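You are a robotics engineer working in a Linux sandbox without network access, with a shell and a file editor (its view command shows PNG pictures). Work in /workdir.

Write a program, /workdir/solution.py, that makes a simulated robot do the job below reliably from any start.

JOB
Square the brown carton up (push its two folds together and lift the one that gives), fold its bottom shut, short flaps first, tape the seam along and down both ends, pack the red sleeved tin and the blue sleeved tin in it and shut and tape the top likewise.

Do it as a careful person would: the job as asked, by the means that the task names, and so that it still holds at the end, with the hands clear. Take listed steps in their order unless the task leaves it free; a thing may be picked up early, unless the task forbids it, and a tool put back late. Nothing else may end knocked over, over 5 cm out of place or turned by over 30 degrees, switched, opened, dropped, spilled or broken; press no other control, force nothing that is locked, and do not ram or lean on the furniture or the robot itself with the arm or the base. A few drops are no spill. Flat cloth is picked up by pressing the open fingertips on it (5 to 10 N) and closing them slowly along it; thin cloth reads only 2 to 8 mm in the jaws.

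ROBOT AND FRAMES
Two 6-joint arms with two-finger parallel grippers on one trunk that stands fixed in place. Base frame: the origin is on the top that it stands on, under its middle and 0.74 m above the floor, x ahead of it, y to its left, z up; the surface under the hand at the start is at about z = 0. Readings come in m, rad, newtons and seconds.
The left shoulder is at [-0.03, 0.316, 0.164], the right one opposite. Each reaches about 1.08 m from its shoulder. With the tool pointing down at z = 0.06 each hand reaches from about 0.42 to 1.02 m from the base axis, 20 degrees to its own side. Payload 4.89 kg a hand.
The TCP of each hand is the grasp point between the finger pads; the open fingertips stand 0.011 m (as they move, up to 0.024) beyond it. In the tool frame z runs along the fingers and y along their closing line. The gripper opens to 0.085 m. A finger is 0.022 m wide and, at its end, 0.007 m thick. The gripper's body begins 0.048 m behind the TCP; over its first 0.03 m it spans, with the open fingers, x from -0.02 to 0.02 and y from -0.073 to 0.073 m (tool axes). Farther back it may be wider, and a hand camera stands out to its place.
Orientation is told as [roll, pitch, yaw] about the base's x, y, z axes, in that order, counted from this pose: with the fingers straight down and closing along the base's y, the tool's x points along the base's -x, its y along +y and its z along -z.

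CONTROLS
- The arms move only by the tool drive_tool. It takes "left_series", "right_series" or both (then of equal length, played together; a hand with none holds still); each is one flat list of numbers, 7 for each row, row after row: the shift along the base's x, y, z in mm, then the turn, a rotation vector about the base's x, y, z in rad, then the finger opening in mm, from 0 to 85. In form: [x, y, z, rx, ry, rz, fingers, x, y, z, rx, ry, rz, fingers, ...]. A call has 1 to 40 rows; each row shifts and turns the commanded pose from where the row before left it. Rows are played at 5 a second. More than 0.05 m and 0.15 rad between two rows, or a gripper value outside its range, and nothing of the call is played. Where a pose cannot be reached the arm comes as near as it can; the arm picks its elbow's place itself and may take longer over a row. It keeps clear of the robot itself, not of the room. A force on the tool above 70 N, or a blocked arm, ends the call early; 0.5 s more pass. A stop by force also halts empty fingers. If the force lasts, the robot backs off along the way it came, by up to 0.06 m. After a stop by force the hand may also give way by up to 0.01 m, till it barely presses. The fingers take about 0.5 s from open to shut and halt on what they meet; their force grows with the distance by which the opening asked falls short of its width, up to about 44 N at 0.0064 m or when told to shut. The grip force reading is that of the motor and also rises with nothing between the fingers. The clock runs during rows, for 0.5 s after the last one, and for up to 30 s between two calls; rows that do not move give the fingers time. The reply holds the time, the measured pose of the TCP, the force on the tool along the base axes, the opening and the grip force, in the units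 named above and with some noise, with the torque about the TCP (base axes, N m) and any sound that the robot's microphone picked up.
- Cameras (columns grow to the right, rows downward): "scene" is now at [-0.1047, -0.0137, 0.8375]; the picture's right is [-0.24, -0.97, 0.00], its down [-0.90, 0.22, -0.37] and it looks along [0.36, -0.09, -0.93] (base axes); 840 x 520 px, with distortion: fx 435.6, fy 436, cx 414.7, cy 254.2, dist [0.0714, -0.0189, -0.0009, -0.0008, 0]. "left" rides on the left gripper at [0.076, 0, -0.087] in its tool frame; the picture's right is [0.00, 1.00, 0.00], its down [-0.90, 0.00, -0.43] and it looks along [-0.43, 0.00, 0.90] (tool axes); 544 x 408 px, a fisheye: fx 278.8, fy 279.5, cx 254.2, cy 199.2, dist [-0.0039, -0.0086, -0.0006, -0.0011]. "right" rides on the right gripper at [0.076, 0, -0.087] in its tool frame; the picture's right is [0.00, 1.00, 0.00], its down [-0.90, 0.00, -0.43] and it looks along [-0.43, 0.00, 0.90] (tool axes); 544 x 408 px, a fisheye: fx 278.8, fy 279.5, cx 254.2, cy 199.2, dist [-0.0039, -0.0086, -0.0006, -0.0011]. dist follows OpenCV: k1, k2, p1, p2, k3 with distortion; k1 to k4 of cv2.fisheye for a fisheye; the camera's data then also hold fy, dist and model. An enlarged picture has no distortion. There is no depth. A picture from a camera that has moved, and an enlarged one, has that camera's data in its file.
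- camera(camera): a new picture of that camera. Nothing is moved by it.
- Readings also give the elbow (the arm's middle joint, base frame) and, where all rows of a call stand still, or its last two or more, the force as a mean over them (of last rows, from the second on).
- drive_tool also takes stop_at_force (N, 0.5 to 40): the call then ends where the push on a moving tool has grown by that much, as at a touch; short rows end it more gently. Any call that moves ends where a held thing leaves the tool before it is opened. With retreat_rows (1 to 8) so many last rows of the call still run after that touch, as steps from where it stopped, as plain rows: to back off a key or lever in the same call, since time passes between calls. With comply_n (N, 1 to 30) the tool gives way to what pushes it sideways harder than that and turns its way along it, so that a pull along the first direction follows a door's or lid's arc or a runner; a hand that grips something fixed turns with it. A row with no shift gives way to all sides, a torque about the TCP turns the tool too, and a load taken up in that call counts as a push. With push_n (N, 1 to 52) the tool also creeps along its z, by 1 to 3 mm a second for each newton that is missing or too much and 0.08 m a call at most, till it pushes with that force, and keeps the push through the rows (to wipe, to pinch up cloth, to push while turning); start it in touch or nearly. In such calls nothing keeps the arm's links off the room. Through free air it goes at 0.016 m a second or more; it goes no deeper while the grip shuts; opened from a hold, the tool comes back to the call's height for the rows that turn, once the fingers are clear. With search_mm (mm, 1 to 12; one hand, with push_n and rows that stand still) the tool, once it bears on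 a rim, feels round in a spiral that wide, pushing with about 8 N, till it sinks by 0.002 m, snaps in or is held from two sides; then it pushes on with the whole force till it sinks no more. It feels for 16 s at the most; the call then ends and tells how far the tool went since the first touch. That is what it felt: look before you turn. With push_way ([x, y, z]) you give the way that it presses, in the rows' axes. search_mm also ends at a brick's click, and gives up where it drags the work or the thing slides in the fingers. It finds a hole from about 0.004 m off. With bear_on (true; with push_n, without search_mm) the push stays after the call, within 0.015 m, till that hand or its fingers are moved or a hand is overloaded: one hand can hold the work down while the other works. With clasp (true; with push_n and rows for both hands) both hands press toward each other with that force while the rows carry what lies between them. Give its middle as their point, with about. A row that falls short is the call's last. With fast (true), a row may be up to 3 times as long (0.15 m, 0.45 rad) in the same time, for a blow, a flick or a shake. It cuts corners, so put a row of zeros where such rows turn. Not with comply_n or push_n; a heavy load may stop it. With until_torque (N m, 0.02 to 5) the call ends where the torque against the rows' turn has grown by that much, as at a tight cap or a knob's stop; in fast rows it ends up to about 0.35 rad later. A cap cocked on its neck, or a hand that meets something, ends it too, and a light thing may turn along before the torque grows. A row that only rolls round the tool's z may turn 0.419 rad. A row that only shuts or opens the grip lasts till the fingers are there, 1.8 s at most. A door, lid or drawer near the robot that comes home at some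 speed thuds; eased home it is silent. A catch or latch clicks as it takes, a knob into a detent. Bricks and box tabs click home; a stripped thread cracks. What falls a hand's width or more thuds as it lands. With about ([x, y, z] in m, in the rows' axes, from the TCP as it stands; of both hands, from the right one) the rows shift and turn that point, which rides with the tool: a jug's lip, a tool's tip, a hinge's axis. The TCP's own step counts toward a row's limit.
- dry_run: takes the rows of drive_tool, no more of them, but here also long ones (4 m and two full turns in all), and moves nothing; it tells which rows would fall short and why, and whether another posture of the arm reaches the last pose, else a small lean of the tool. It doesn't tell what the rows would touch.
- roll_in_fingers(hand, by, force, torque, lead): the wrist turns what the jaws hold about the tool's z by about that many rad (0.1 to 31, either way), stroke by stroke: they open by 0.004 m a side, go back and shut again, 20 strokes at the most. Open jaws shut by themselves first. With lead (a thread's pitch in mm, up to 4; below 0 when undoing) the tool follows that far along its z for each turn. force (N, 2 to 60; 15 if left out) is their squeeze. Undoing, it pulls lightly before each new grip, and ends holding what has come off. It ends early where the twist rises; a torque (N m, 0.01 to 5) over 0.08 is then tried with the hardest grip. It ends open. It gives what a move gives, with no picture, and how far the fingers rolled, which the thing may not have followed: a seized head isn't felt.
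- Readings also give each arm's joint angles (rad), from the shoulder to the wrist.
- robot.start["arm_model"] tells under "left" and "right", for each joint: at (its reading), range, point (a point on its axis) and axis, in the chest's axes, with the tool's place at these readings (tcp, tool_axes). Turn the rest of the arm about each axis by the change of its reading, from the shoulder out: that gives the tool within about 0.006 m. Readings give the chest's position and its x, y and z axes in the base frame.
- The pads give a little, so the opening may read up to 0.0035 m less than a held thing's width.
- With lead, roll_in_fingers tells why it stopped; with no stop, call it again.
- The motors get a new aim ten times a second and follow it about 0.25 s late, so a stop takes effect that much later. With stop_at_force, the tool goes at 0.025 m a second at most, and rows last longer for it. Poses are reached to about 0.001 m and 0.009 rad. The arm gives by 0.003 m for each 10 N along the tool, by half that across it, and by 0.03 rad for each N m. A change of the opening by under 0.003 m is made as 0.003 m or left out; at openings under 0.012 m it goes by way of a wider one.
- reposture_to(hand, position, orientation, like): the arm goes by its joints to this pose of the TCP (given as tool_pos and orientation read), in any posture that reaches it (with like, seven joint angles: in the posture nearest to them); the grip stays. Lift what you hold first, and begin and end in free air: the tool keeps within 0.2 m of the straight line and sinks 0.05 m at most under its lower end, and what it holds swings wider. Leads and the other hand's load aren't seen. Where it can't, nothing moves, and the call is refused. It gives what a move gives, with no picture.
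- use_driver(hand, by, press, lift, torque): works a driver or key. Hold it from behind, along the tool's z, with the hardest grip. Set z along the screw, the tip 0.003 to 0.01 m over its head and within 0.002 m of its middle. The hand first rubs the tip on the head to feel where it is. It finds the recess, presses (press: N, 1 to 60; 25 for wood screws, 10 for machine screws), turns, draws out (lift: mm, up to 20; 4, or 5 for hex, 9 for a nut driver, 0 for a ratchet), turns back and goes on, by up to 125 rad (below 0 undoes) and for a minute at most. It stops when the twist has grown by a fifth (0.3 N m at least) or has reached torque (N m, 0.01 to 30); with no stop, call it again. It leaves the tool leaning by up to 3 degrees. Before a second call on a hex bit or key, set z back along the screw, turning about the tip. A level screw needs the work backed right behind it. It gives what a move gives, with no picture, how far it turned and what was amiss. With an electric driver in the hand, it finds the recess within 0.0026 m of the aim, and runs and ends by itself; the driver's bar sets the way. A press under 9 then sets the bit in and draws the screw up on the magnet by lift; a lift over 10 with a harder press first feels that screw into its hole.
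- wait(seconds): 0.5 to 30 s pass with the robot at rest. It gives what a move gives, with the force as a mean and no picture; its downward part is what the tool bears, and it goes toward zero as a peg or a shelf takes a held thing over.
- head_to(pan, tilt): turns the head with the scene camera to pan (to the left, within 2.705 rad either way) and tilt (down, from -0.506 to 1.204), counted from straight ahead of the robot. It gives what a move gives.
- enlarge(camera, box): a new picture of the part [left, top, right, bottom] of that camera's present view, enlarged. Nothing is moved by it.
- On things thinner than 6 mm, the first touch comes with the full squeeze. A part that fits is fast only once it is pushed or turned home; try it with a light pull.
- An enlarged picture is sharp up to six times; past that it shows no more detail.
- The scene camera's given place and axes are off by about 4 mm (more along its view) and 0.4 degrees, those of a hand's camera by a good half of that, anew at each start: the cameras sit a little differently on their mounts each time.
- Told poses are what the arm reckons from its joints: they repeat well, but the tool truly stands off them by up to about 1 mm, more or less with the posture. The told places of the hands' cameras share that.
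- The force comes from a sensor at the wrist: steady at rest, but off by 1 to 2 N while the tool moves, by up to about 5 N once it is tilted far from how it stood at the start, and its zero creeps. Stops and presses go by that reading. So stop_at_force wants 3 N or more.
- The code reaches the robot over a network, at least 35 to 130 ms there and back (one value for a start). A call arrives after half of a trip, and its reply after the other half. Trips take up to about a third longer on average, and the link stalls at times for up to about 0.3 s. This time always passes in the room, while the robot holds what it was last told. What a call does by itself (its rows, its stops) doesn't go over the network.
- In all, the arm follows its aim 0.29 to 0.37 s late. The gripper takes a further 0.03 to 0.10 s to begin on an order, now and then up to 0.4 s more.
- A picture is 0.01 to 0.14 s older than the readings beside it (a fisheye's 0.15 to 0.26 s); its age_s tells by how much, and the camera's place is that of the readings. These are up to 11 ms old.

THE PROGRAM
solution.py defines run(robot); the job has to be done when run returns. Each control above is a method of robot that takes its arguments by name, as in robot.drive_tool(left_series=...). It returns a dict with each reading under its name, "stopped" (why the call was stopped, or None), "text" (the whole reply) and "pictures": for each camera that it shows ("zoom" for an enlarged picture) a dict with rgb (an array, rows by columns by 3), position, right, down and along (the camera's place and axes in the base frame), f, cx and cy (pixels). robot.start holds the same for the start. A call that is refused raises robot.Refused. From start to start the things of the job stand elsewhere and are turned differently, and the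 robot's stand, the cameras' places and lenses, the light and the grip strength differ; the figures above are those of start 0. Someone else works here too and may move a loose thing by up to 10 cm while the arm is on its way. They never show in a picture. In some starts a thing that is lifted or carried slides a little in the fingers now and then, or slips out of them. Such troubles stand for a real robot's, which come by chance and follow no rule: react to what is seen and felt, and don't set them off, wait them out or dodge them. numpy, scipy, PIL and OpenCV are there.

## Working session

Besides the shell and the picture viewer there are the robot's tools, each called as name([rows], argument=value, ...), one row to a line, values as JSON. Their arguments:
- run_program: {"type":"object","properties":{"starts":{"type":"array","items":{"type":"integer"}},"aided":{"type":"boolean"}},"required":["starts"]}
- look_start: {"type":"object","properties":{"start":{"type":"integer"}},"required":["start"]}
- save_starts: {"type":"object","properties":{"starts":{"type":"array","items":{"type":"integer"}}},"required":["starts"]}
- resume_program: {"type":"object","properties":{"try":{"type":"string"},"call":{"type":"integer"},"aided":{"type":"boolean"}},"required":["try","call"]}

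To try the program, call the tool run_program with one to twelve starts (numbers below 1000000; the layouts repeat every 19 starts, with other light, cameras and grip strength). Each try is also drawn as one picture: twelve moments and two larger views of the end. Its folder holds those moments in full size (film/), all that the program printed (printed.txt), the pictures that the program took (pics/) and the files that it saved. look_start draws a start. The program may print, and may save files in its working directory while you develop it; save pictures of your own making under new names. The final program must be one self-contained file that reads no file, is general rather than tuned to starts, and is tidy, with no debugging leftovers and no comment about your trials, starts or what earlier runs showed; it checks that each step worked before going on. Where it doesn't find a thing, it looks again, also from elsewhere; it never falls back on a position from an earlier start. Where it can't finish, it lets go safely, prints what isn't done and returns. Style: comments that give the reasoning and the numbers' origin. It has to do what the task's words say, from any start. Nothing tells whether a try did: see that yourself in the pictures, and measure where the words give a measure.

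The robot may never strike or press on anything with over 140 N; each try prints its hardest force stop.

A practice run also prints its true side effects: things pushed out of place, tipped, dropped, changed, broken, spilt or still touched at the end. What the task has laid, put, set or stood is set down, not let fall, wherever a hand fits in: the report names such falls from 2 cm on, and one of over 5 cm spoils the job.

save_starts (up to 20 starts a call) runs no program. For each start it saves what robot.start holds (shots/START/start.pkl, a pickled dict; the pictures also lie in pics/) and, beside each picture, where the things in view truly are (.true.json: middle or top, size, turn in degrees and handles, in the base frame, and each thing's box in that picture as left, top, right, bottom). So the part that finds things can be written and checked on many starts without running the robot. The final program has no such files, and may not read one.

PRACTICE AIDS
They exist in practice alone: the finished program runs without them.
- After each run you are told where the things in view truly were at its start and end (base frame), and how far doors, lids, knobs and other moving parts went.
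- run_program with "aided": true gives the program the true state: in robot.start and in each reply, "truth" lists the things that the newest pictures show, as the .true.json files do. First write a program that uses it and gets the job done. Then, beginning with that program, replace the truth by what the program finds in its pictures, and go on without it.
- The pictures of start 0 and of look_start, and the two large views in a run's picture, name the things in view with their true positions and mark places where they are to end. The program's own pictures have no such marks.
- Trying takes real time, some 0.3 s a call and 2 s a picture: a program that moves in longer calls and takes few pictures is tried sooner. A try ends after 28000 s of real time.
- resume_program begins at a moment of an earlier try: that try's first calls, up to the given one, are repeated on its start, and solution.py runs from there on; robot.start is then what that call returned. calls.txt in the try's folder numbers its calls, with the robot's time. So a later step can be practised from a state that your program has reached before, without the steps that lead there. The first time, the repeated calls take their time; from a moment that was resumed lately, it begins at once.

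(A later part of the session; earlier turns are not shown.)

View /workdir/v/a.png

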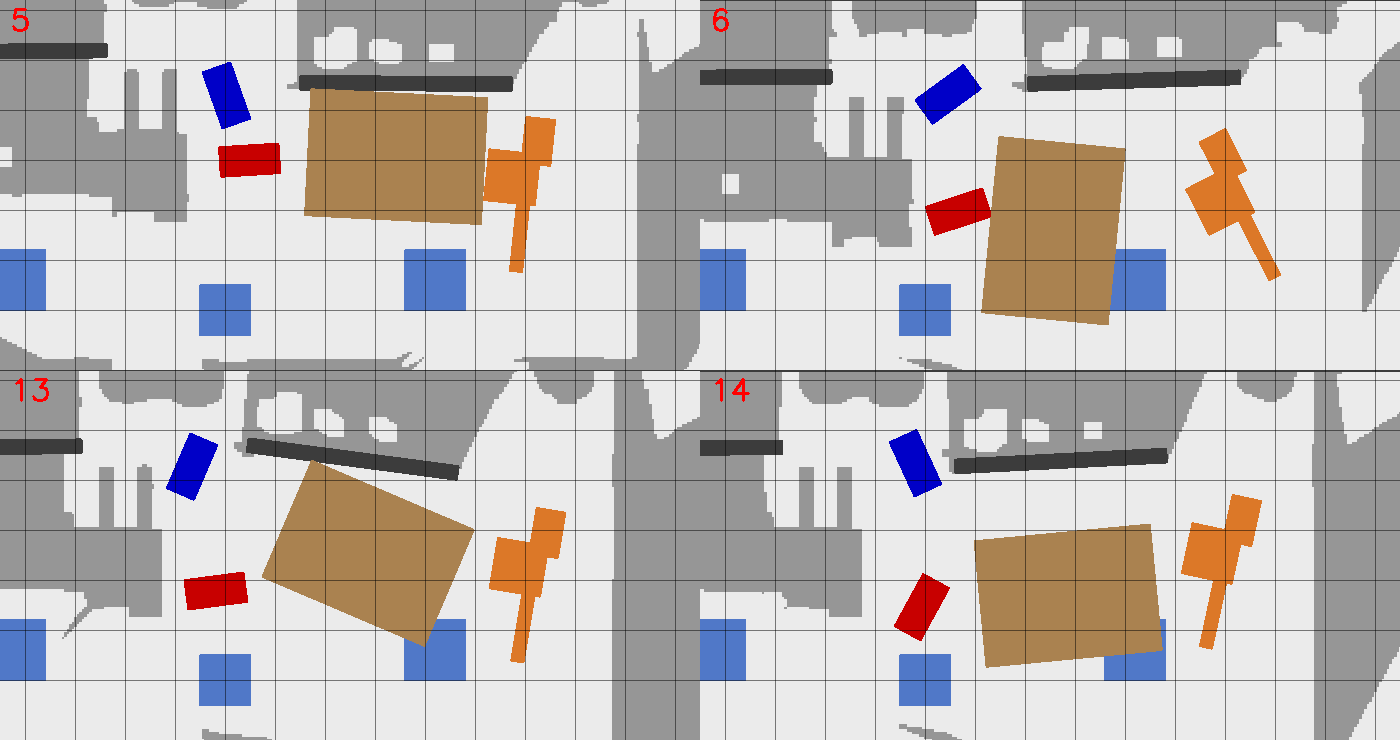

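```bash
cd /workdir; wc -l src/*; cat /tmp/ed1.py; cat /tmp/s1.py
```

```text
   219 src/a_geo.py
   385 src/b_arm.py
   134 src/c_things.py
   509 src/d_see.py
   994 src/e_job.py
  2241 total
import re
def sub(f,a,b,n=1):
    p='/workdir/src/'+f; s=open(p).read()
    assert s.count(a)>=1,(f,a[:70]); assert n==0 or s.count(a)==n,(f,s.count(a),a[:70])
    open(p,'w').write(s.replace(a,b))
def cut(f,a,b,new):
    """replace from the start of a up to (not including) b"""
    p='/workdir/src/'+f; s=open(p).read(); assert s.count(a)==1,(f,s.count(a),a[:60]); i=s.index(a); j=s.index(b,i+1) if b else len(s)
    open(p,'w').write(s[:i]+new+s[j:])
import sys; sys.path.insert(0,'/tmp')
from k1 import *
from collections import Counter
for k in map(int,sys.argv[1:]):
    c,places=cell_for(k); P=S.Planner(c); c.blocks['gun']=S.blocks_of('gun',places['gun'])
    W=P.taping_site(places['gun'])[0]
    sites=P.squaring_sites(); cand=list(product(sites,(0,0.04,-0.04,0.08,-0.08,-0.12)))
    pairs=[P.squaring(*x) for x in cand]
    with P.supposing(carton=[(np.array([g.way for _,g in pairs]),S.UPPER_WALL)]):
        r=np.array([c.rate(a,m,0.05,work='carton') for a,m in zip(c.arms,zip(*pairs))])
    ends=np.array([s@S.pose(X*d) for s,d in cand])
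    fl=P.floor_room(ends,S.footprint(S.FIXED_FOLD-0.04,0.1,0.125),['mounts'])
    room=np.minimum(r.min(0),fl); print(k,'W',mm(W),len(sites),(room>0).sum())
    for i in np.argsort(-room)[:14]:
        f,g=pairs[i]
        with P.supposing(carton=[(np.array(g.way),S.UPPER_WALL)]):
            o=why(c,c.left,f.poses,0.05,work='carton')+' | '+why(c,c.right,g.poses,0.05,work='carton')
        box=S.lying_box(ends[i])
        try: t=S.least_room(*P.together(f,g))*1000
        except S.Trouble: t=-99
        try:
            ro=P.rolling(box,X,-1,S.half_way(box,W)); o+=' roll %.0f'%(S.least_room(*ro)*1000)
            o+=' steer %.0f'%(P.steering(S.Box(ro[0].way),W).room*1000)
        except S.Trouble as e: o+=' '+str(e)
        print('  ',mm(cand[i][0]),cand[i][1],'fl%.0f t%.0f'%(fl[i]*1000,t),o)
```

```bash
cd /workdir; cat src/a_geo.py src/b_arm.py
```

```text
"""Erect a flat carton, tape its bottom, pack two tins in it, and tape its top.

Lengths are in metres, design angles in degrees, joint angles in radians. A pose is a 4 x 4 matrix
in the base frame. The file goes from geometry over the arms and the cameras to the job's steps.
"""
import re
from collections import Counter
from contextlib import contextmanager, suppress
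from copy import copy
from functools import partial
from itertools import chain, product

import cv2
import numpy as np
from scipy.ndimage import distance_transform_edt
from scipy.optimize import least_squares
from scipy.spatial.distance import cdist
from scipy.spatial.transform import Rotation

X, Y, Z = np.eye(3)


class Trouble(Exception):
    """A step did not do what it should have done."""


# --------------------------------------------------------------------------------------- geometry

def sin(angle):
    return np.sin(np.radians(angle))


def cos(angle):
    return np.cos(np.radians(angle))


def dot(a, b):
    return np.einsum("...i,...i", a, b)


def norm(v):
    return np.sqrt(dot(v, v))


def unit(v):
    return v / np.asarray(norm(v))[..., None]


def turn(axis, angle):
    return Rotation.from_rotvec(axis * np.radians(angle)).as_matrix()


def axes(z, x):
    """The rotation whose z axis is z and whose x axis is as near to x as it can be."""
    z = unit(z)
    x = unit(x - z * (x @ z))
    return np.column_stack([x, np.cross(z, x), z])


def pose(point, rotation=np.eye(3)):
    result = np.eye(4)
    result[:3, :3], result[:3, 3] = rotation, point
    return result


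def on_table(x, y, yaw):
    return pose([x, y, 0], turn(Z, yaw))


def heading(direction):
    return np.degrees(np.arctan2(direction[1], direction[0]))


def table_place(frame):
    """x, y and yaw of a pose."""
    return np.array([frame[0, 3], frame[1, 3], heading(frame[:3, 0])])


def placed(local, point, rotation):
    """The pose with this rotation that has its own point `local` at `point`."""
    return pose(point - rotation @ local, rotation)


def raised(frame, height):
    return pose(Z * height) @ frame


def shifted(frame, steps):
    """A pose moved over the table by each step: x, y, and a turn about its own middle."""
    frames = np.repeat(frame[None], len(steps), 0)
    frames[:, :3, :3] = Rotation.from_rotvec(np.radians(steps[:, 2:]) * Z).as_matrix() @ frame[:3, :3]
    frames[:, :2, 3] += steps[:, :2]
    return frames


def drawn_back(tool, distance):
    return tool @ pose(-Z * distance)


def inverse(frame):
    return np.linalg.inv(frame)


def apply(frames, points):
    """Points (n x 3, or one) given in one pose or in a stack of poses, in the base frame."""
    points = np.asarray(points, float)
    origin = frames[..., None, :3, 3] if points.ndim > 1 else frames[..., :3, 3]
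    return points @ np.swapaxes(frames[..., :3, :3], -1, -2) + origin


def laid_out(frames, balls):
    """Balls (n x 4: centre, radius) given in each of these poses, in the base frame."""
    centres = apply(np.reshape(frames, (-1, 4, 4)), balls[:, :3])
    return np.concatenate([centres, balls[:, 3:] + 0 * centres[..., :1]], -1)


def twist(a, b):
    return Rotation.from_matrix(b[:3, :3] @ a[:3, :3].T).as_rotvec()


def apart(a, b):
    """Distance and angle (rad) between two poses."""
    return norm(b[:3, 3] - a[:3, 3]), norm(twist(a, b))


def is_near(a, b, distance, angle):
    return (apart(a, b) < np.array([distance, np.radians(angle)])).all()


def blend(a, b, share):
    return pose(a[:3, 3] + (b[:3, 3] - a[:3, 3]) * share,
                Rotation.from_rotvec(twist(a, b) * share).as_matrix() @ a[:3, :3])


def wrapped(angle, period=360):
    return (angle + period / 2) % period - period / 2


def sweep(first, last, step):
    """Both ends and even steps of at most `step` between them."""
    return np.linspace(first, last, int(np.ceil(abs(last - first) / step)) + 1)


def segment_distance(a, b, c, d):
    """Least distance between the segments a-b and c-d."""
    u, v, w = b - a, d - c, a - c
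    uu, uv, vv, uw, vw = dot(u, u) + 1e-12, dot(u, v), dot(v, v) + 1e-12, dot(u, w), dot(v, w)
    s = np.clip((uv * vw - vv * uw) / (uu * vv - uv * uv + 1e-14), 0, 1)
    t = np.clip((uv * s + vw) / vv, 0, 1)
    s = np.clip((uv * t - uw) / uu, 0, 1)
    return norm(w + s[..., None] * u - t[..., None] * v)


def block_distance(points, frame, half):
    """Distance of points from a block given by its middle's pose (or a stack of poses) and half sizes; below 0 inside."""
    x, y, z = (np.abs(points @ axis[..., None] - dot(frame[..., None, None, :3, 3], axis[..., None, None, :]))[..., 0] - size
               for axis, size in zip(np.moveaxis(frame[..., :3, :3], -1, 0), half))
    return np.sqrt(sum(np.maximum(beyond, 0) ** 2 for beyond in (x, y, z))) + np.minimum(np.maximum(np.maximum(x, y), z), 0)


def carried(blocks, steps):
    """Blocks that go along with a move, by a step for each of its poses."""
    return [(np.array(steps) @ frame, half) for frame, half in blocks]


def ball_distance(balls, others, far=0.05):
    """For each set of balls (n x k x 4: centre, radius), its least distance from the other balls, up to `far`."""
    flat, others = balls.reshape(-1, 4), others.reshape(-1, 4)
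    towards = unit((others.mean(0) - flat.mean(0))[:3])   # what lies far apart along this need not be compared
    fronts, backs = flat @ [*towards, 1], others @ [*towards, -1]
    near, others = np.flatnonzero(fronts > backs.min() - far), others[backs < fronts.max() + far]
    gaps = np.full(len(flat), far)
    for part in np.array_split(near, len(near) // 200 + 1):
        gaps[part] = (cdist(flat[part, :3], others[:, :3]) - others[:, 3]).min(1, initial=1) - flat[part, 3]
    return np.minimum(gaps, far).reshape(len(balls), -1).min(1)


def find_path(clearance, start, goal, spread, margin):
    """Corners of a path between two points of a configuration space, by two random trees.

    clearance maps points to the room left there. The path keeps `margin`, except near its ends,
    which may be tighter; `spread` is the scale of each coordinate.
    """
    ends = clearance(np.array([start, goal]))

    def length(step):
        return norm(step / spread)

    def is_free(a, b):
        points = np.linspace(a, b, int(length(b - a) / 0.05) + 2)
        ramp = np.minimum(ends[0] + 0.02 * length(points - start), ends[1] + 0.02 * length(points - goal))
        return (clearance(points) > np.minimum(margin, ramp - 0.002)).all()

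    def nearest(tree, point):
        return tree[length(np.array([branch[-1] for branch in tree]) - point).argmin()]

    if is_free(start, goal):
        return [start, goal]
    chance = np.random.default_rng(0)
    trees = [[start]], [[goal]]
    for count in range(3000):
        grown, other = trees[count % 2], trees[1 - count % 2]
        point = start + (goal - start) * chance.random() + chance.normal(0, spread)
        branch = nearest(grown, point)
        point = branch[-1] + (point - branch[-1]) * min(1, 0.7 / length(point - branch[-1]))
        if not is_free(branch[-1], point):
            continue
        grown.append(branch + [point])
        rest = nearest(other, point)
        if is_free(point, rest[-1]):
            path = (grown[-1] + rest[::-1])[::-1 if count % 2 else 1]
            corners, at = [start], 0
            while at < len(path) - 1:
                at = next(k for k in range(len(path) - 1, at, -1) if k == at + 1 or is_free(path[at], path[k]))
                corners.append(path[at])
            return corners
    raise Trouble("no free way")


# ------------------------------------------------------------------------------------------- arms

SHUT, OPEN = 0.0, 0.085
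NO_LOAD = np.zeros((0, 4))
TOOL_DOWN = np.diag([-1.0, 1.0, -1.0])   # the tool's axes where roll, pitch and yaw read zero

# The right arm's lengths and ranges, as in the robot's arm_model; the left one is its mirror image.
SHOULDER = np.array([0.06, -0.42, 0.164])
UPPER_ARM, FOREARM, SIDE_STEP, WRIST, HAND = 0.425, 0.392, 0.134, 0.1, 0.242
JOINT_LOW = np.array([-2.967, -1.658, 0.035, -1.152, 0.25, -3.054])   # 5th: off the wrist's singularity
JOINT_HIGH = np.array([2.967, 1.955, 2.862, 4.765, 2.89, 3.054])
FOLDED_BACK = np.array([0.1, -0.8, 1.9, 1.6, 2.1, 0.0])   # out of the scene camera's view of the table

# An arm as capsules: base, shoulder, upper arm, elbow, forearm, three wrist parts, the gripper's
# links, its fingertips, the camera and the block opposite it. Against the room each is a row of balls.
RADII = np.array([0.06, 0.06, 0.05, 0.055, 0.038, 0.04, 0.04, 0.04, 0.024, 0.012, 0.02, 0.026])
LINKS, FINGERS = 8, 9
BALL_COUNTS = [2, 2, 8, 3, 9, 4, 4, 4, 5, 4, 2, 1]
BALL_PART = np.repeat(np.arange(len(RADII)), BALL_COUNTS)
BALL_SHARE = np.concatenate([np.linspace(0, 1, count) for count in BALL_COUNTS])[:, None]
# Parts that can meet, with the gap at which the controller starts to hold them apart.
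PAIR_A, PAIR_B, PAIR_GAP = map(np.array, zip(
    *[(a, b, 0.038 if a < LINKS else 0.032 if a == LINKS else 0.022) for a in range(5, 12) for b in range(3)],
    *[(a, b, 0.03) for a in range(7, 12) for b in (3, 4)], (4, 0, 0.03), (4, 1, 0.03)))
PADDING = np.where(BALL_PART < LINKS, 0.018, 0.0025)   # against the other arm; the grippers may come nearer
# The head's post, its foot and its bracket, as capsules.
POST_FROM = np.array([[0, 0, 0.1], [0, 0, 0], [0.05, 0, 0.09]])
POST_TO = np.array([[-0.12, 0, 0.8], [0, 0, 0.05], [-0.06, 0, 0.09]])
POST_RADII = np.array([0.03, 0.055, 0.03])
MOUNTS = [(pose(foot * (X + Y)), np.array([half, half, 0.02]))   # where the post and the arms stand on the table
          for foot, half in ((0 * Z, 0.05), (SHOULDER, 0.06), (SHOULDER * [1, -1, 1], 0.06))]


def fingertip(rotation, opening, towards):
    """In the tool frame, the point of the fingertips that lies farthest in a direction."""
    reach = np.interp(opening, [0, 0.03, 0.05, 0.07, 0.085], [0.024, 0.0236, 0.0215, 0.017, 0.011])
    corners = np.array([[x, side * (opening / 2 + y), reach]
                        for x in (-0.011, 0.011) for y in (0, 0.007) for side in (1, -1)])
    along = corners @ rotation.T @ towards
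    return corners[along > along.max() - 1e-4].mean(0)


def touching(point, rotation, opening, towards):
    """The tool pose whose fingertips, pushing in a direction, just touch a point."""
    return placed(fingertip(rotation, opening, towards), point, rotation)


def leaning(away, lean, camera):
    """A hand that comes from above, its wrist leant in the direction `away`, its camera on one side."""
    return axes(-Z * cos(lean) - away * sin(lean), camera)


class Arm:
    """One arm: its geometry, its last readings and what it was last told."""

    def __init__(self, side):
        self.side = side
        self.mirror = np.diag([1, -1 if side == "left" else 1, 1, 1.0])
        self.aim = None             # the commanded pose; rows are steps from it
        self.opening = OPEN
        self.load = NO_LOAD         # what the hand holds, as balls in the tool frame

    def read(self, reply):
        def reading(name):
            return np.array(reply[f"{self.side}_{name}"])

        self.tool = pose(reading("tool_pos"), Rotation.from_euler("xyz", reading("orientation")).as_matrix() @ TOOL_DOWN)
        self.joints = np.delete(reading("joint angles"), 2)   # the third of the seven is a dummy
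        self.force, self.torque, self.width = reading("wrist_force"), reading("wrist_torque"), reading("grip_width")

    def solve(self, tools):
        """Joint angles for tool poses (elbow up, wrist unflipped), and which of the poses are in reach."""
        tools = self.mirror @ tools @ self.mirror
        x, z = tools[..., :3, 0], tools[..., :3, 2]
        wrist = tools[..., :3, 3] - HAND * z - SHOULDER
        radius = norm(wrist[..., :2])
        pan = wrapped(np.arctan2(wrist[..., 1], wrist[..., 0]) - np.arcsin(np.minimum(SIDE_STEP / radius, 1)), 2 * np.pi)
        ahead = np.stack([np.cos(pan), np.sin(pan), 0 * pan], -1)
        bend = np.arccos(np.clip(dot(z, np.cross(Z, ahead)), -1, 1))
        pitch = np.arctan2(-dot(z, ahead), -z[..., 2])
        link = ahead * np.cos(pitch)[..., None] - Z * np.sin(pitch)[..., None]
        out, up = dot(wrist - WRIST * link, ahead), (wrist - WRIST * link)[..., 2]
        cosine = (out ** 2 + up ** 2 - UPPER_ARM ** 2 - FOREARM ** 2) / (2 * UPPER_ARM * FOREARM)
        elbow = np.arccos(np.clip(cosine, -1, 1))
        lift = np.arctan2(out, up) - np.arctan2(FOREARM * np.sin(elbow), UPPER_ARM + FOREARM * np.cos(elbow))
        middle = (JOINT_LOW[3] + JOINT_HIGH[3]) / 2
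        nod = middle + wrapped(lift + elbow - pitch - middle, 2 * np.pi)
        roll = np.arctan2(dot(np.cross(x, link), z), -dot(link, x))
        return np.stack([pan, lift, elbow, nod, bend, roll], -1), (radius > SIDE_STEP) & (np.abs(cosine) < 1)

    def shape(self, joints, opening=OPEN):
        """The tool poses at these joint angles, and both ends of each capsule."""
        pan, lift, elbow, nod, bend, roll = (joints[..., k, None] for k in range(6))
        ahead = X * np.cos(pan) + Y * np.sin(pan)
        aside = np.cross(Z, ahead)
        upper = Z * np.cos(lift) + ahead * np.sin(lift)
        fore = Z * np.cos(lift + elbow) + ahead * np.sin(lift + elbow)
        pitch = lift + elbow - nod
        link = ahead * np.cos(pitch) - Z * np.sin(pitch)
        z = aside * np.cos(bend) - (Z * np.cos(pitch) + ahead * np.sin(pitch)) * np.sin(bend)
        x = -link * np.cos(roll) - np.cross(z, link) * np.sin(roll)
        base = SHOULDER + 0 * ahead
        knee = base + 0.007 * aside + UPPER_ARM * upper
        first = knee + FOREARM * fore
        second = first + (SIDE_STEP - 0.007) * aside
        third = second + WRIST * link
        tools = np.zeros(joints.shape[:-1] + (4, 4))
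        tools[..., :3, :], tools[..., 3, 3] = np.stack([x, np.cross(z, x), z, third + HAND * z], -1), 1
        tip = opening / 2 + 0.003
        capsules = [(base - 0.1 * Z, base + 0.02 * Z), (base + 0.038 * aside, base + 0.158 * aside),
                    (base + 0.138 * aside, base + 0.138 * aside + 0.4 * upper),
                    (knee + 0.02 * aside, knee + 0.14 * aside), (knee + 0.01 * fore, knee + 0.39 * fore),
                    (first - 0.02 * aside, first + 0.12 * aside), (second - 0.01 * link, second + 0.11 * link),
                    (third - 0.02 * z, third + 0.11 * z)]
        capsules += [(apply(tools, a), apply(tools, b)) for a, b in (
            ([0, -0.05, -0.05], [0, 0.05, -0.05]), ([0, -tip, 0.002], [0, tip, 0.002]),
            ([0.05, 0, -0.112], [0.083, 0, -0.1]), ([-0.04, 0, -0.103], [-0.04, 0, -0.103]))]
        starts, ends = (np.stack(points, -2) @ self.mirror[:3, :3] for points in zip(*capsules))
        return self.mirror @ tools @ self.mirror, starts, ends

    def body(self, joints, opening, load):
        """The arm with its load as balls, and its room from its own parts, the post and its joints' ends."""
        tools, a, b = self.shape(joints, opening)
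        own = segment_distance(a[..., PAIR_A, :], b[..., PAIR_A, :], a[..., PAIR_B, :], b[..., PAIR_B, :])
        own = (own - RADII[PAIR_A] - RADII[PAIR_B] - PAIR_GAP).min(-1)
        centres = np.concatenate([a[..., BALL_PART, :] * (1 - BALL_SHARE) + b[..., BALL_PART, :] * BALL_SHARE,
                                  apply(tools, load[:, :3])], -2)
        radii = np.concatenate([RADII[BALL_PART], load[:, 3]]) + 0 * centres[..., 0]
        post = segment_distance(centres[..., None, :], centres[..., None, :], POST_FROM, POST_TO) - POST_RADII
        limits = np.minimum(joints - JOINT_LOW, JOINT_HIGH - joints).min(-1) * 0.2   # 0.05 rad counts as 1 cm
        # The arm's own shape is known better than the room's, so a third of the room will do there.
        room = np.minimum(np.minimum(3 * own, limits), (post.min(-1) - radii).min(-1))
        return np.concatenate([centres, radii[..., None]], -1), room

    def balls(self):
        return self.body(self.joints, self.width, self.load)[0]


def room_between(balls, others):
    """For each set of one arm's balls, its room from the other arm's. Balls beyond the arm's own are its load."""
    return ball_distance(*(part + np.pad(PADDING, (0, part.shape[-2] - len(PADDING)), "edge")[:, None] * [0, 0, 0, 1] for part in (balls, others)))


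class Move:
    """One way to do something with one hand: the tool's poses, and whatever names that way."""

    def __init__(self, poses, way=None):
        self.poses, self.way = list(poses), way
        self.arm = self.opening = self.balls = self.room = None   # known once it has been rated
        self.moved = NO_LOAD   # the balls of a thing that it moves along


MAP_LOW, MAP_STEP, MAP_SHAPE = np.array([-0.2, -1.2]), 0.005, (190, 380)   # the table map's corner, cell, x by y
CLUTTER_HEIGHT = 0.06   # other things on the bench, leaflets apart, are no taller
ENOUGH, PLENTY = 0.012, 0.02   # room with which to stop searching, and beyond which a move gets no better


def map_value(table_map, points):
    cell = np.clip(np.rint((points[..., :2] - MAP_LOW) / MAP_STEP).astype(int), 0, np.array(MAP_SHAPE) - 1)
    return table_map[cell[..., 0], cell[..., 1]]


def map_of(balls):
    """Each map cell's distance from where these balls come low enough to meet a thing on the table; below 0 there."""
    taken = np.zeros(MAP_SHAPE, np.uint8)
    for x, y, z, radius in balls[balls[:, 2] - balls[:, 3] < CLUTTER_HEIGHT]:
        across = max(0.012, np.sqrt(radius ** 2 - max(z - CLUTTER_HEIGHT, 0) ** 2))
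        cv2.circle(taken, np.rint(([x, y] - MAP_LOW) / MAP_STEP).astype(int)[::-1].tolist(), round(across / MAP_STEP), 1, -1)
    taken = cv2.morphologyEx(taken, cv2.MORPH_CLOSE, np.ones((7, 7)))   # the balls sample the moves with gaps
    return (distance_transform_edt(taken == 0) - distance_transform_edt(taken)) * MAP_STEP


class Cell:
    """Both arms in their room: chooses among moves, finds ways and drives."""

    def __init__(self, robot):
        self.robot = robot
        self.left, self.right = self.arms = Arm("left"), Arm("right")
        self.blocks = {"mounts": MOUNTS}      # by name, lists of (pose, half sizes) to keep clear of
        self.clutter = np.zeros(MAP_SHAPE)    # each map cell's distance from anything but bare table
        self.heard = ""
        self.note(robot.start)
        for arm in self.arms:
            arm.aim = arm.tool

    def note(self, reply):
        for arm in self.arms:
            arm.read(reply)
        self.heard += str(reply.get("heard") or "")

    def other(self, arm):
        return self.right if arm is self.left else self.left

    def room_at(self, balls, skip=()):
        """Each ball's room from the clutter and from all blocks but those named."""
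        centres = balls[..., :3]
        room = np.hypot(map_value(self.clutter, centres), np.maximum(centres[..., 2] - CLUTTER_HEIGHT, 0))
        for name, blocks in self.blocks.items():
            for block in () if name in skip else blocks:
                room = np.minimum(room, block_distance(centres, *block))
        return room - balls[..., 3]

    def arm_room(self, arm, joints, opening, load, work=None):
        """An arm's balls and least room at these joint angles; its gripper and load may touch `work`."""
        balls, own = arm.body(joints, opening, load)
        part = np.concatenate([BALL_PART, np.full(len(load), FINGERS)])
        room = self.room_at(balls, [work])
        room = np.where(part == FINGERS, room + 0.01, np.minimum(room, balls[..., 2] - balls[..., 3] + 0.01))
        for block in self.blocks.get(work, ()):   # the work's place is known well, so less room will do
            near = block_distance(balls[..., :3], *block) - balls[..., 3] + 0.01
            room = np.where((part == LINKS) | (part == FINGERS), room, np.minimum(room, near))
        return balls, np.minimum(own, room[..., part > 0].min(-1))   # the base cannot give way

    def rate(self, arm, moves, opening, load=NO_LOAD, work=None, beside=None):
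        """Note each move's least room and the arm's balls along it, and return the rooms.

        `beside` are the other arm's balls meanwhile; without them it counts as folded back.
        """
        if not moves:
            return np.zeros(0)
        joints, reached = arm.solve(np.array([move.poses for move in moves]))
        balls, room = self.arm_room(arm, joints, opening, load, work)
        smooth = np.abs(np.diff(joints, axis=1)).max((1, 2), initial=0) < 2.5   # no joint has to go round
        room = np.where(reached.all(1) & smooth, room.min(1), -1)
        beside = self.other(arm).body(FOLDED_BACK, OPEN, NO_LOAD)[0] if beside is None else beside
        if len(beside) and (room > 0).any():
            room[room > 0] = np.minimum(room[room > 0], room_between(balls[room > 0], beside))
        for move, move.balls, move.room in zip(moves, balls, room):
            move.arm, move.opening = arm, opening
        return room

    @staticmethod
    def merit(room):
        """Room counts up to PLENTY; earlier moves in a list are liked a little better."""
        return np.where(room > 0, np.minimum(room, PLENTY) - np.linspace(0, 0.006, len(room)), -np.inf)

    def choose(self, arm, moves, opening, load=NO_LOAD, work=None, beside=None):
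        """The roomiest of the moves."""
        room = self.rate(arm, moves, opening, load, work, beside)
        if not (room > 0).any():
            raise Trouble(f"the {arm.side} arm has no room to work on the {work}")
        return moves[self.merit(room).argmax()]

    def choose_pair(self, left_moves, left_opening, right_moves, right_opening, work):
        """The roomiest pair of moves for both hands at once."""
        left_merit = self.merit(self.rate(self.left, left_moves, left_opening, work=work, beside=NO_LOAD))
        right_room = self.rate(self.right, right_moves, right_opening, work=work, beside=NO_LOAD)
        rights = [move for move in right_moves if move.room > 0]
        best, pair = -np.inf, None
        for k in np.argsort(-left_merit)[:12] if rights else ():
            room = np.minimum(right_room[right_room > 0], left_moves[k].room)
            room = np.minimum(room, room_between(np.array([move.balls for move in rights]), left_moves[k].balls))
            merit = self.merit(room) - 0.006 * k / len(left_moves)
            if merit.max() > best:
                best, pair, least = merit.max(), (left_moves[k], rights[merit.argmax()]), room[merit.argmax()]
        if pair is None:
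            raise Trouble(f"the arms have no room to work on the {work} together")
        pair[0].room = pair[1].room = least
        return pair

    def drive(self, paths, step=0.045, swing=0.14, guard=None, settle=False):
        """Take hands through lists of poses in step, at most `step` m and `swing` rad a row.

        With `guard` (N) an unexpected touch ends the move. `settle` ends it with still rows, so
        that the force is read as a mean.
        """
        rows = {arm: [arm.aim] for arm in paths}
        for k in range(max(map(len, paths.values()))):
            goals = {arm: path[min(k, len(path) - 1)] for arm, path in paths.items()}
            count = int(max((apart(rows[arm][-1], goal) / np.array([step, swing])).max()
                            for arm, goal in goals.items()) - 1e-6) + 1
            for arm, goal in goals.items():
                rows[arm] += [blend(rows[arm][-1], goal, (n + 1) / count) for n in range(count)]
        series = {}
        for arm, poses in rows.items():
            poses += poses[-1:] * 3 * settle
            series[arm] = np.array([[*(b[:3, 3] - a[:3, 3]) * 1000, *twist(a, b), arm.opening * 1000]
                                    for a, b in zip(poses, poses[1:])])
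        for first in range(0, max(map(len, series.values())), 40):
            call = {f"{arm.side}_series": part[first:first + 40].ravel().tolist() for arm, part in series.items()}
            reply = self.robot.drive_tool(**call, **({"stop_at_force": guard} if guard else {}))
            self.note(reply)
            for arm, poses in rows.items():
                arm.aim = poses[min(first + 40, len(poses) - 1)]
                short, cut_off = apart(arm.aim, arm.tool)[0], f"{arm.side} hand out of reach" in reply["text"]
                if reply["stopped"] or cut_off:
                    arm.aim = arm.tool   # after either, the controller goes on from where the tool is
                if short > (0.004 if cut_off else 0.02) and not reply["stopped"]:
                    raise Trouble(f"the {arm.side} arm fell short")
            if "left the tool" in str(reply["stopped"]) and not any(len(arm.load) for arm in paths):
                # Card that both fingers only pushed on can count as held; that is no reason to stop.
                row = first + int(re.search(r"row (\d+)", reply["stopped"])[1])
                return self.drive({arm: poses[row:] for arm, poses in rows.items()}, step, swing, guard, settle)
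            if reply["stopped"]:
                raise Trouble(f"a move was stopped ({reply['stopped']})")

    def grip(self, arm, opening):
        arm.opening = opening
        self.drive({arm: [arm.aim]}, settle=True)

    def wait(self, seconds):
        self.note(self.robot.wait(seconds=seconds))

    def press(self, arm, direction, force, give, unloaded):
        """Creep until the tool pushes with `force` N; it yields by `give` m per N; `unloaded` reads as none."""
        for _ in range(8):
            missing = force - (unloaded - arm.force) @ direction
            if abs(missing) < 0.7 + 0.1 * force:
                return
            self.drive({arm: [pose(direction * np.clip(missing * give, -0.006, 0.006)) @ arm.aim]}, 0.003, settle=True)
        raise Trouble(f"the {arm.side} hand found nothing to press on")

    def lower(self, arm, goal, guard):
        """Go down to a pose, or to a touch up to 15 mm short of it: what a hand holds may have slid."""
        try:
            self.drive({arm: [goal]}, 0.005, guard=guard)
        except Trouble:
            if apart(arm.tool, goal)[0] > 0.015:
                raise

    def withdraw(self):
        """Take the hands off whatever they are at: steep or loaded ones straight up, others back along themselves."""
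        paths = {}
        for arm in self.arms:
            way = Z if len(arm.load) or arm.tool[2, 2] < -cos(20) else -arm.tool[:3, 2]
            moves = [Move([pose(way * distance) @ arm.aim]) for distance in (0, 0.04, 0.08, 0.14, 0.2)]
            paths[arm] = moves[np.minimum(self.rate(arm, moves, arm.width, arm.load, beside=NO_LOAD), PLENTY).argmax()].poses
        with suppress(Trouble):   # what counts is that the way on is found from wherever they get to
            self.drive(paths, 0.015)

    def way_to(self, arm, goal, opening):
        """Tool poses that take an arm through free air to the joint angles `goal`."""
        other = self.other(arm).balls()

        def clearance(joints):
            balls, room = self.arm_room(arm, joints, max(opening, arm.width), arm.load)
            # A wrist over its own base would leave the first joint's angle open for the controller.
            reach = (UPPER_ARM * np.sin(joints[:, 1]) + FOREARM * np.sin(joints[:, 1] + joints[:, 2])
                     + WRIST * np.cos(joints[:, 1] + joints[:, 2] - joints[:, 3]))
            return np.min([room, room_between(balls, other), reach - 0.05], 0)

        if clearance(goal[None])[0] < -0.012:
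            raise Trouble(f"the {arm.side} arm's goal is not free")
        corners = find_path(clearance, arm.joints, goal, np.full(6, 0.7), 0.018)
        poses = [arm.tool]
        for a, b in zip(corners, corners[1:]):
            fine = arm.shape(np.linspace(a, b, int(np.abs(b - a).max() / 0.01) + 2))[0]
            for this, following in zip(fine, fine[1:]):
                if (apart(poses[-1], following) > np.array([0.044, 0.135])).any():
                    poses.append(this)
            poses += [fine[-1]] * 2   # a still row keeps the arm from cutting the corner
        return poses[1:]

    def travel(self, arm, goal, opening=None, staying=None):
        """Go through free air to a tool pose. The other arm makes way first, unless it is staying."""
        if staying is None:
            self.fold_back(self.other(arm))
        arm.opening = arm.opening if opening is None else opening
        poses = self.way_to(arm, arm.solve(goal)[0], arm.opening)
        # Counting the rows from where the tool is, rather than from its aim, cancels the arm's sag.
        arm.aim = arm.tool
        self.drive({arm: poses[:-1] + [goal]})
        arm.aim = arm.tool

    def begin(self, *moves, staying=None):
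        """Bring the hands to the first poses of their moves."""
        for move in moves:
            self.travel(move.arm, move.poses[0], move.opening, staying)
            staying = move.arm

    def play(self, moves, first, last, *pace, **options):
        """Drive the poses from `first` up to `last` of one move, or of two together."""
        self.drive({move.arm: move.poses[first:last] for move in moves}, *pace, **options)

    def fold_back(self, *arms):
        """Take arms out of the way and out of the scene camera's view."""
        for arm in sorted(arms, key=lambda arm: -arm.tool[2, 3]):
            if np.abs(arm.joints - FOLDED_BACK)[:5].max() > 0.1:
                # The hand is rolled so that its load hangs lowest, where the weight does not twist it in the fingers.
                goals = FOLDED_BACK + sweep(-2.8, 2.8, 0.2)[:, None] * np.eye(6)[5] if len(arm.load) else FOLDED_BACK[None]
                poses = self.way_to(arm, goals[apply(arm.shape(goals)[0], arm.load[:, :3])[..., 2].sum(-1).argmin()], arm.opening)
                arm.aim = arm.tool
                self.drive({arm: poses})
```

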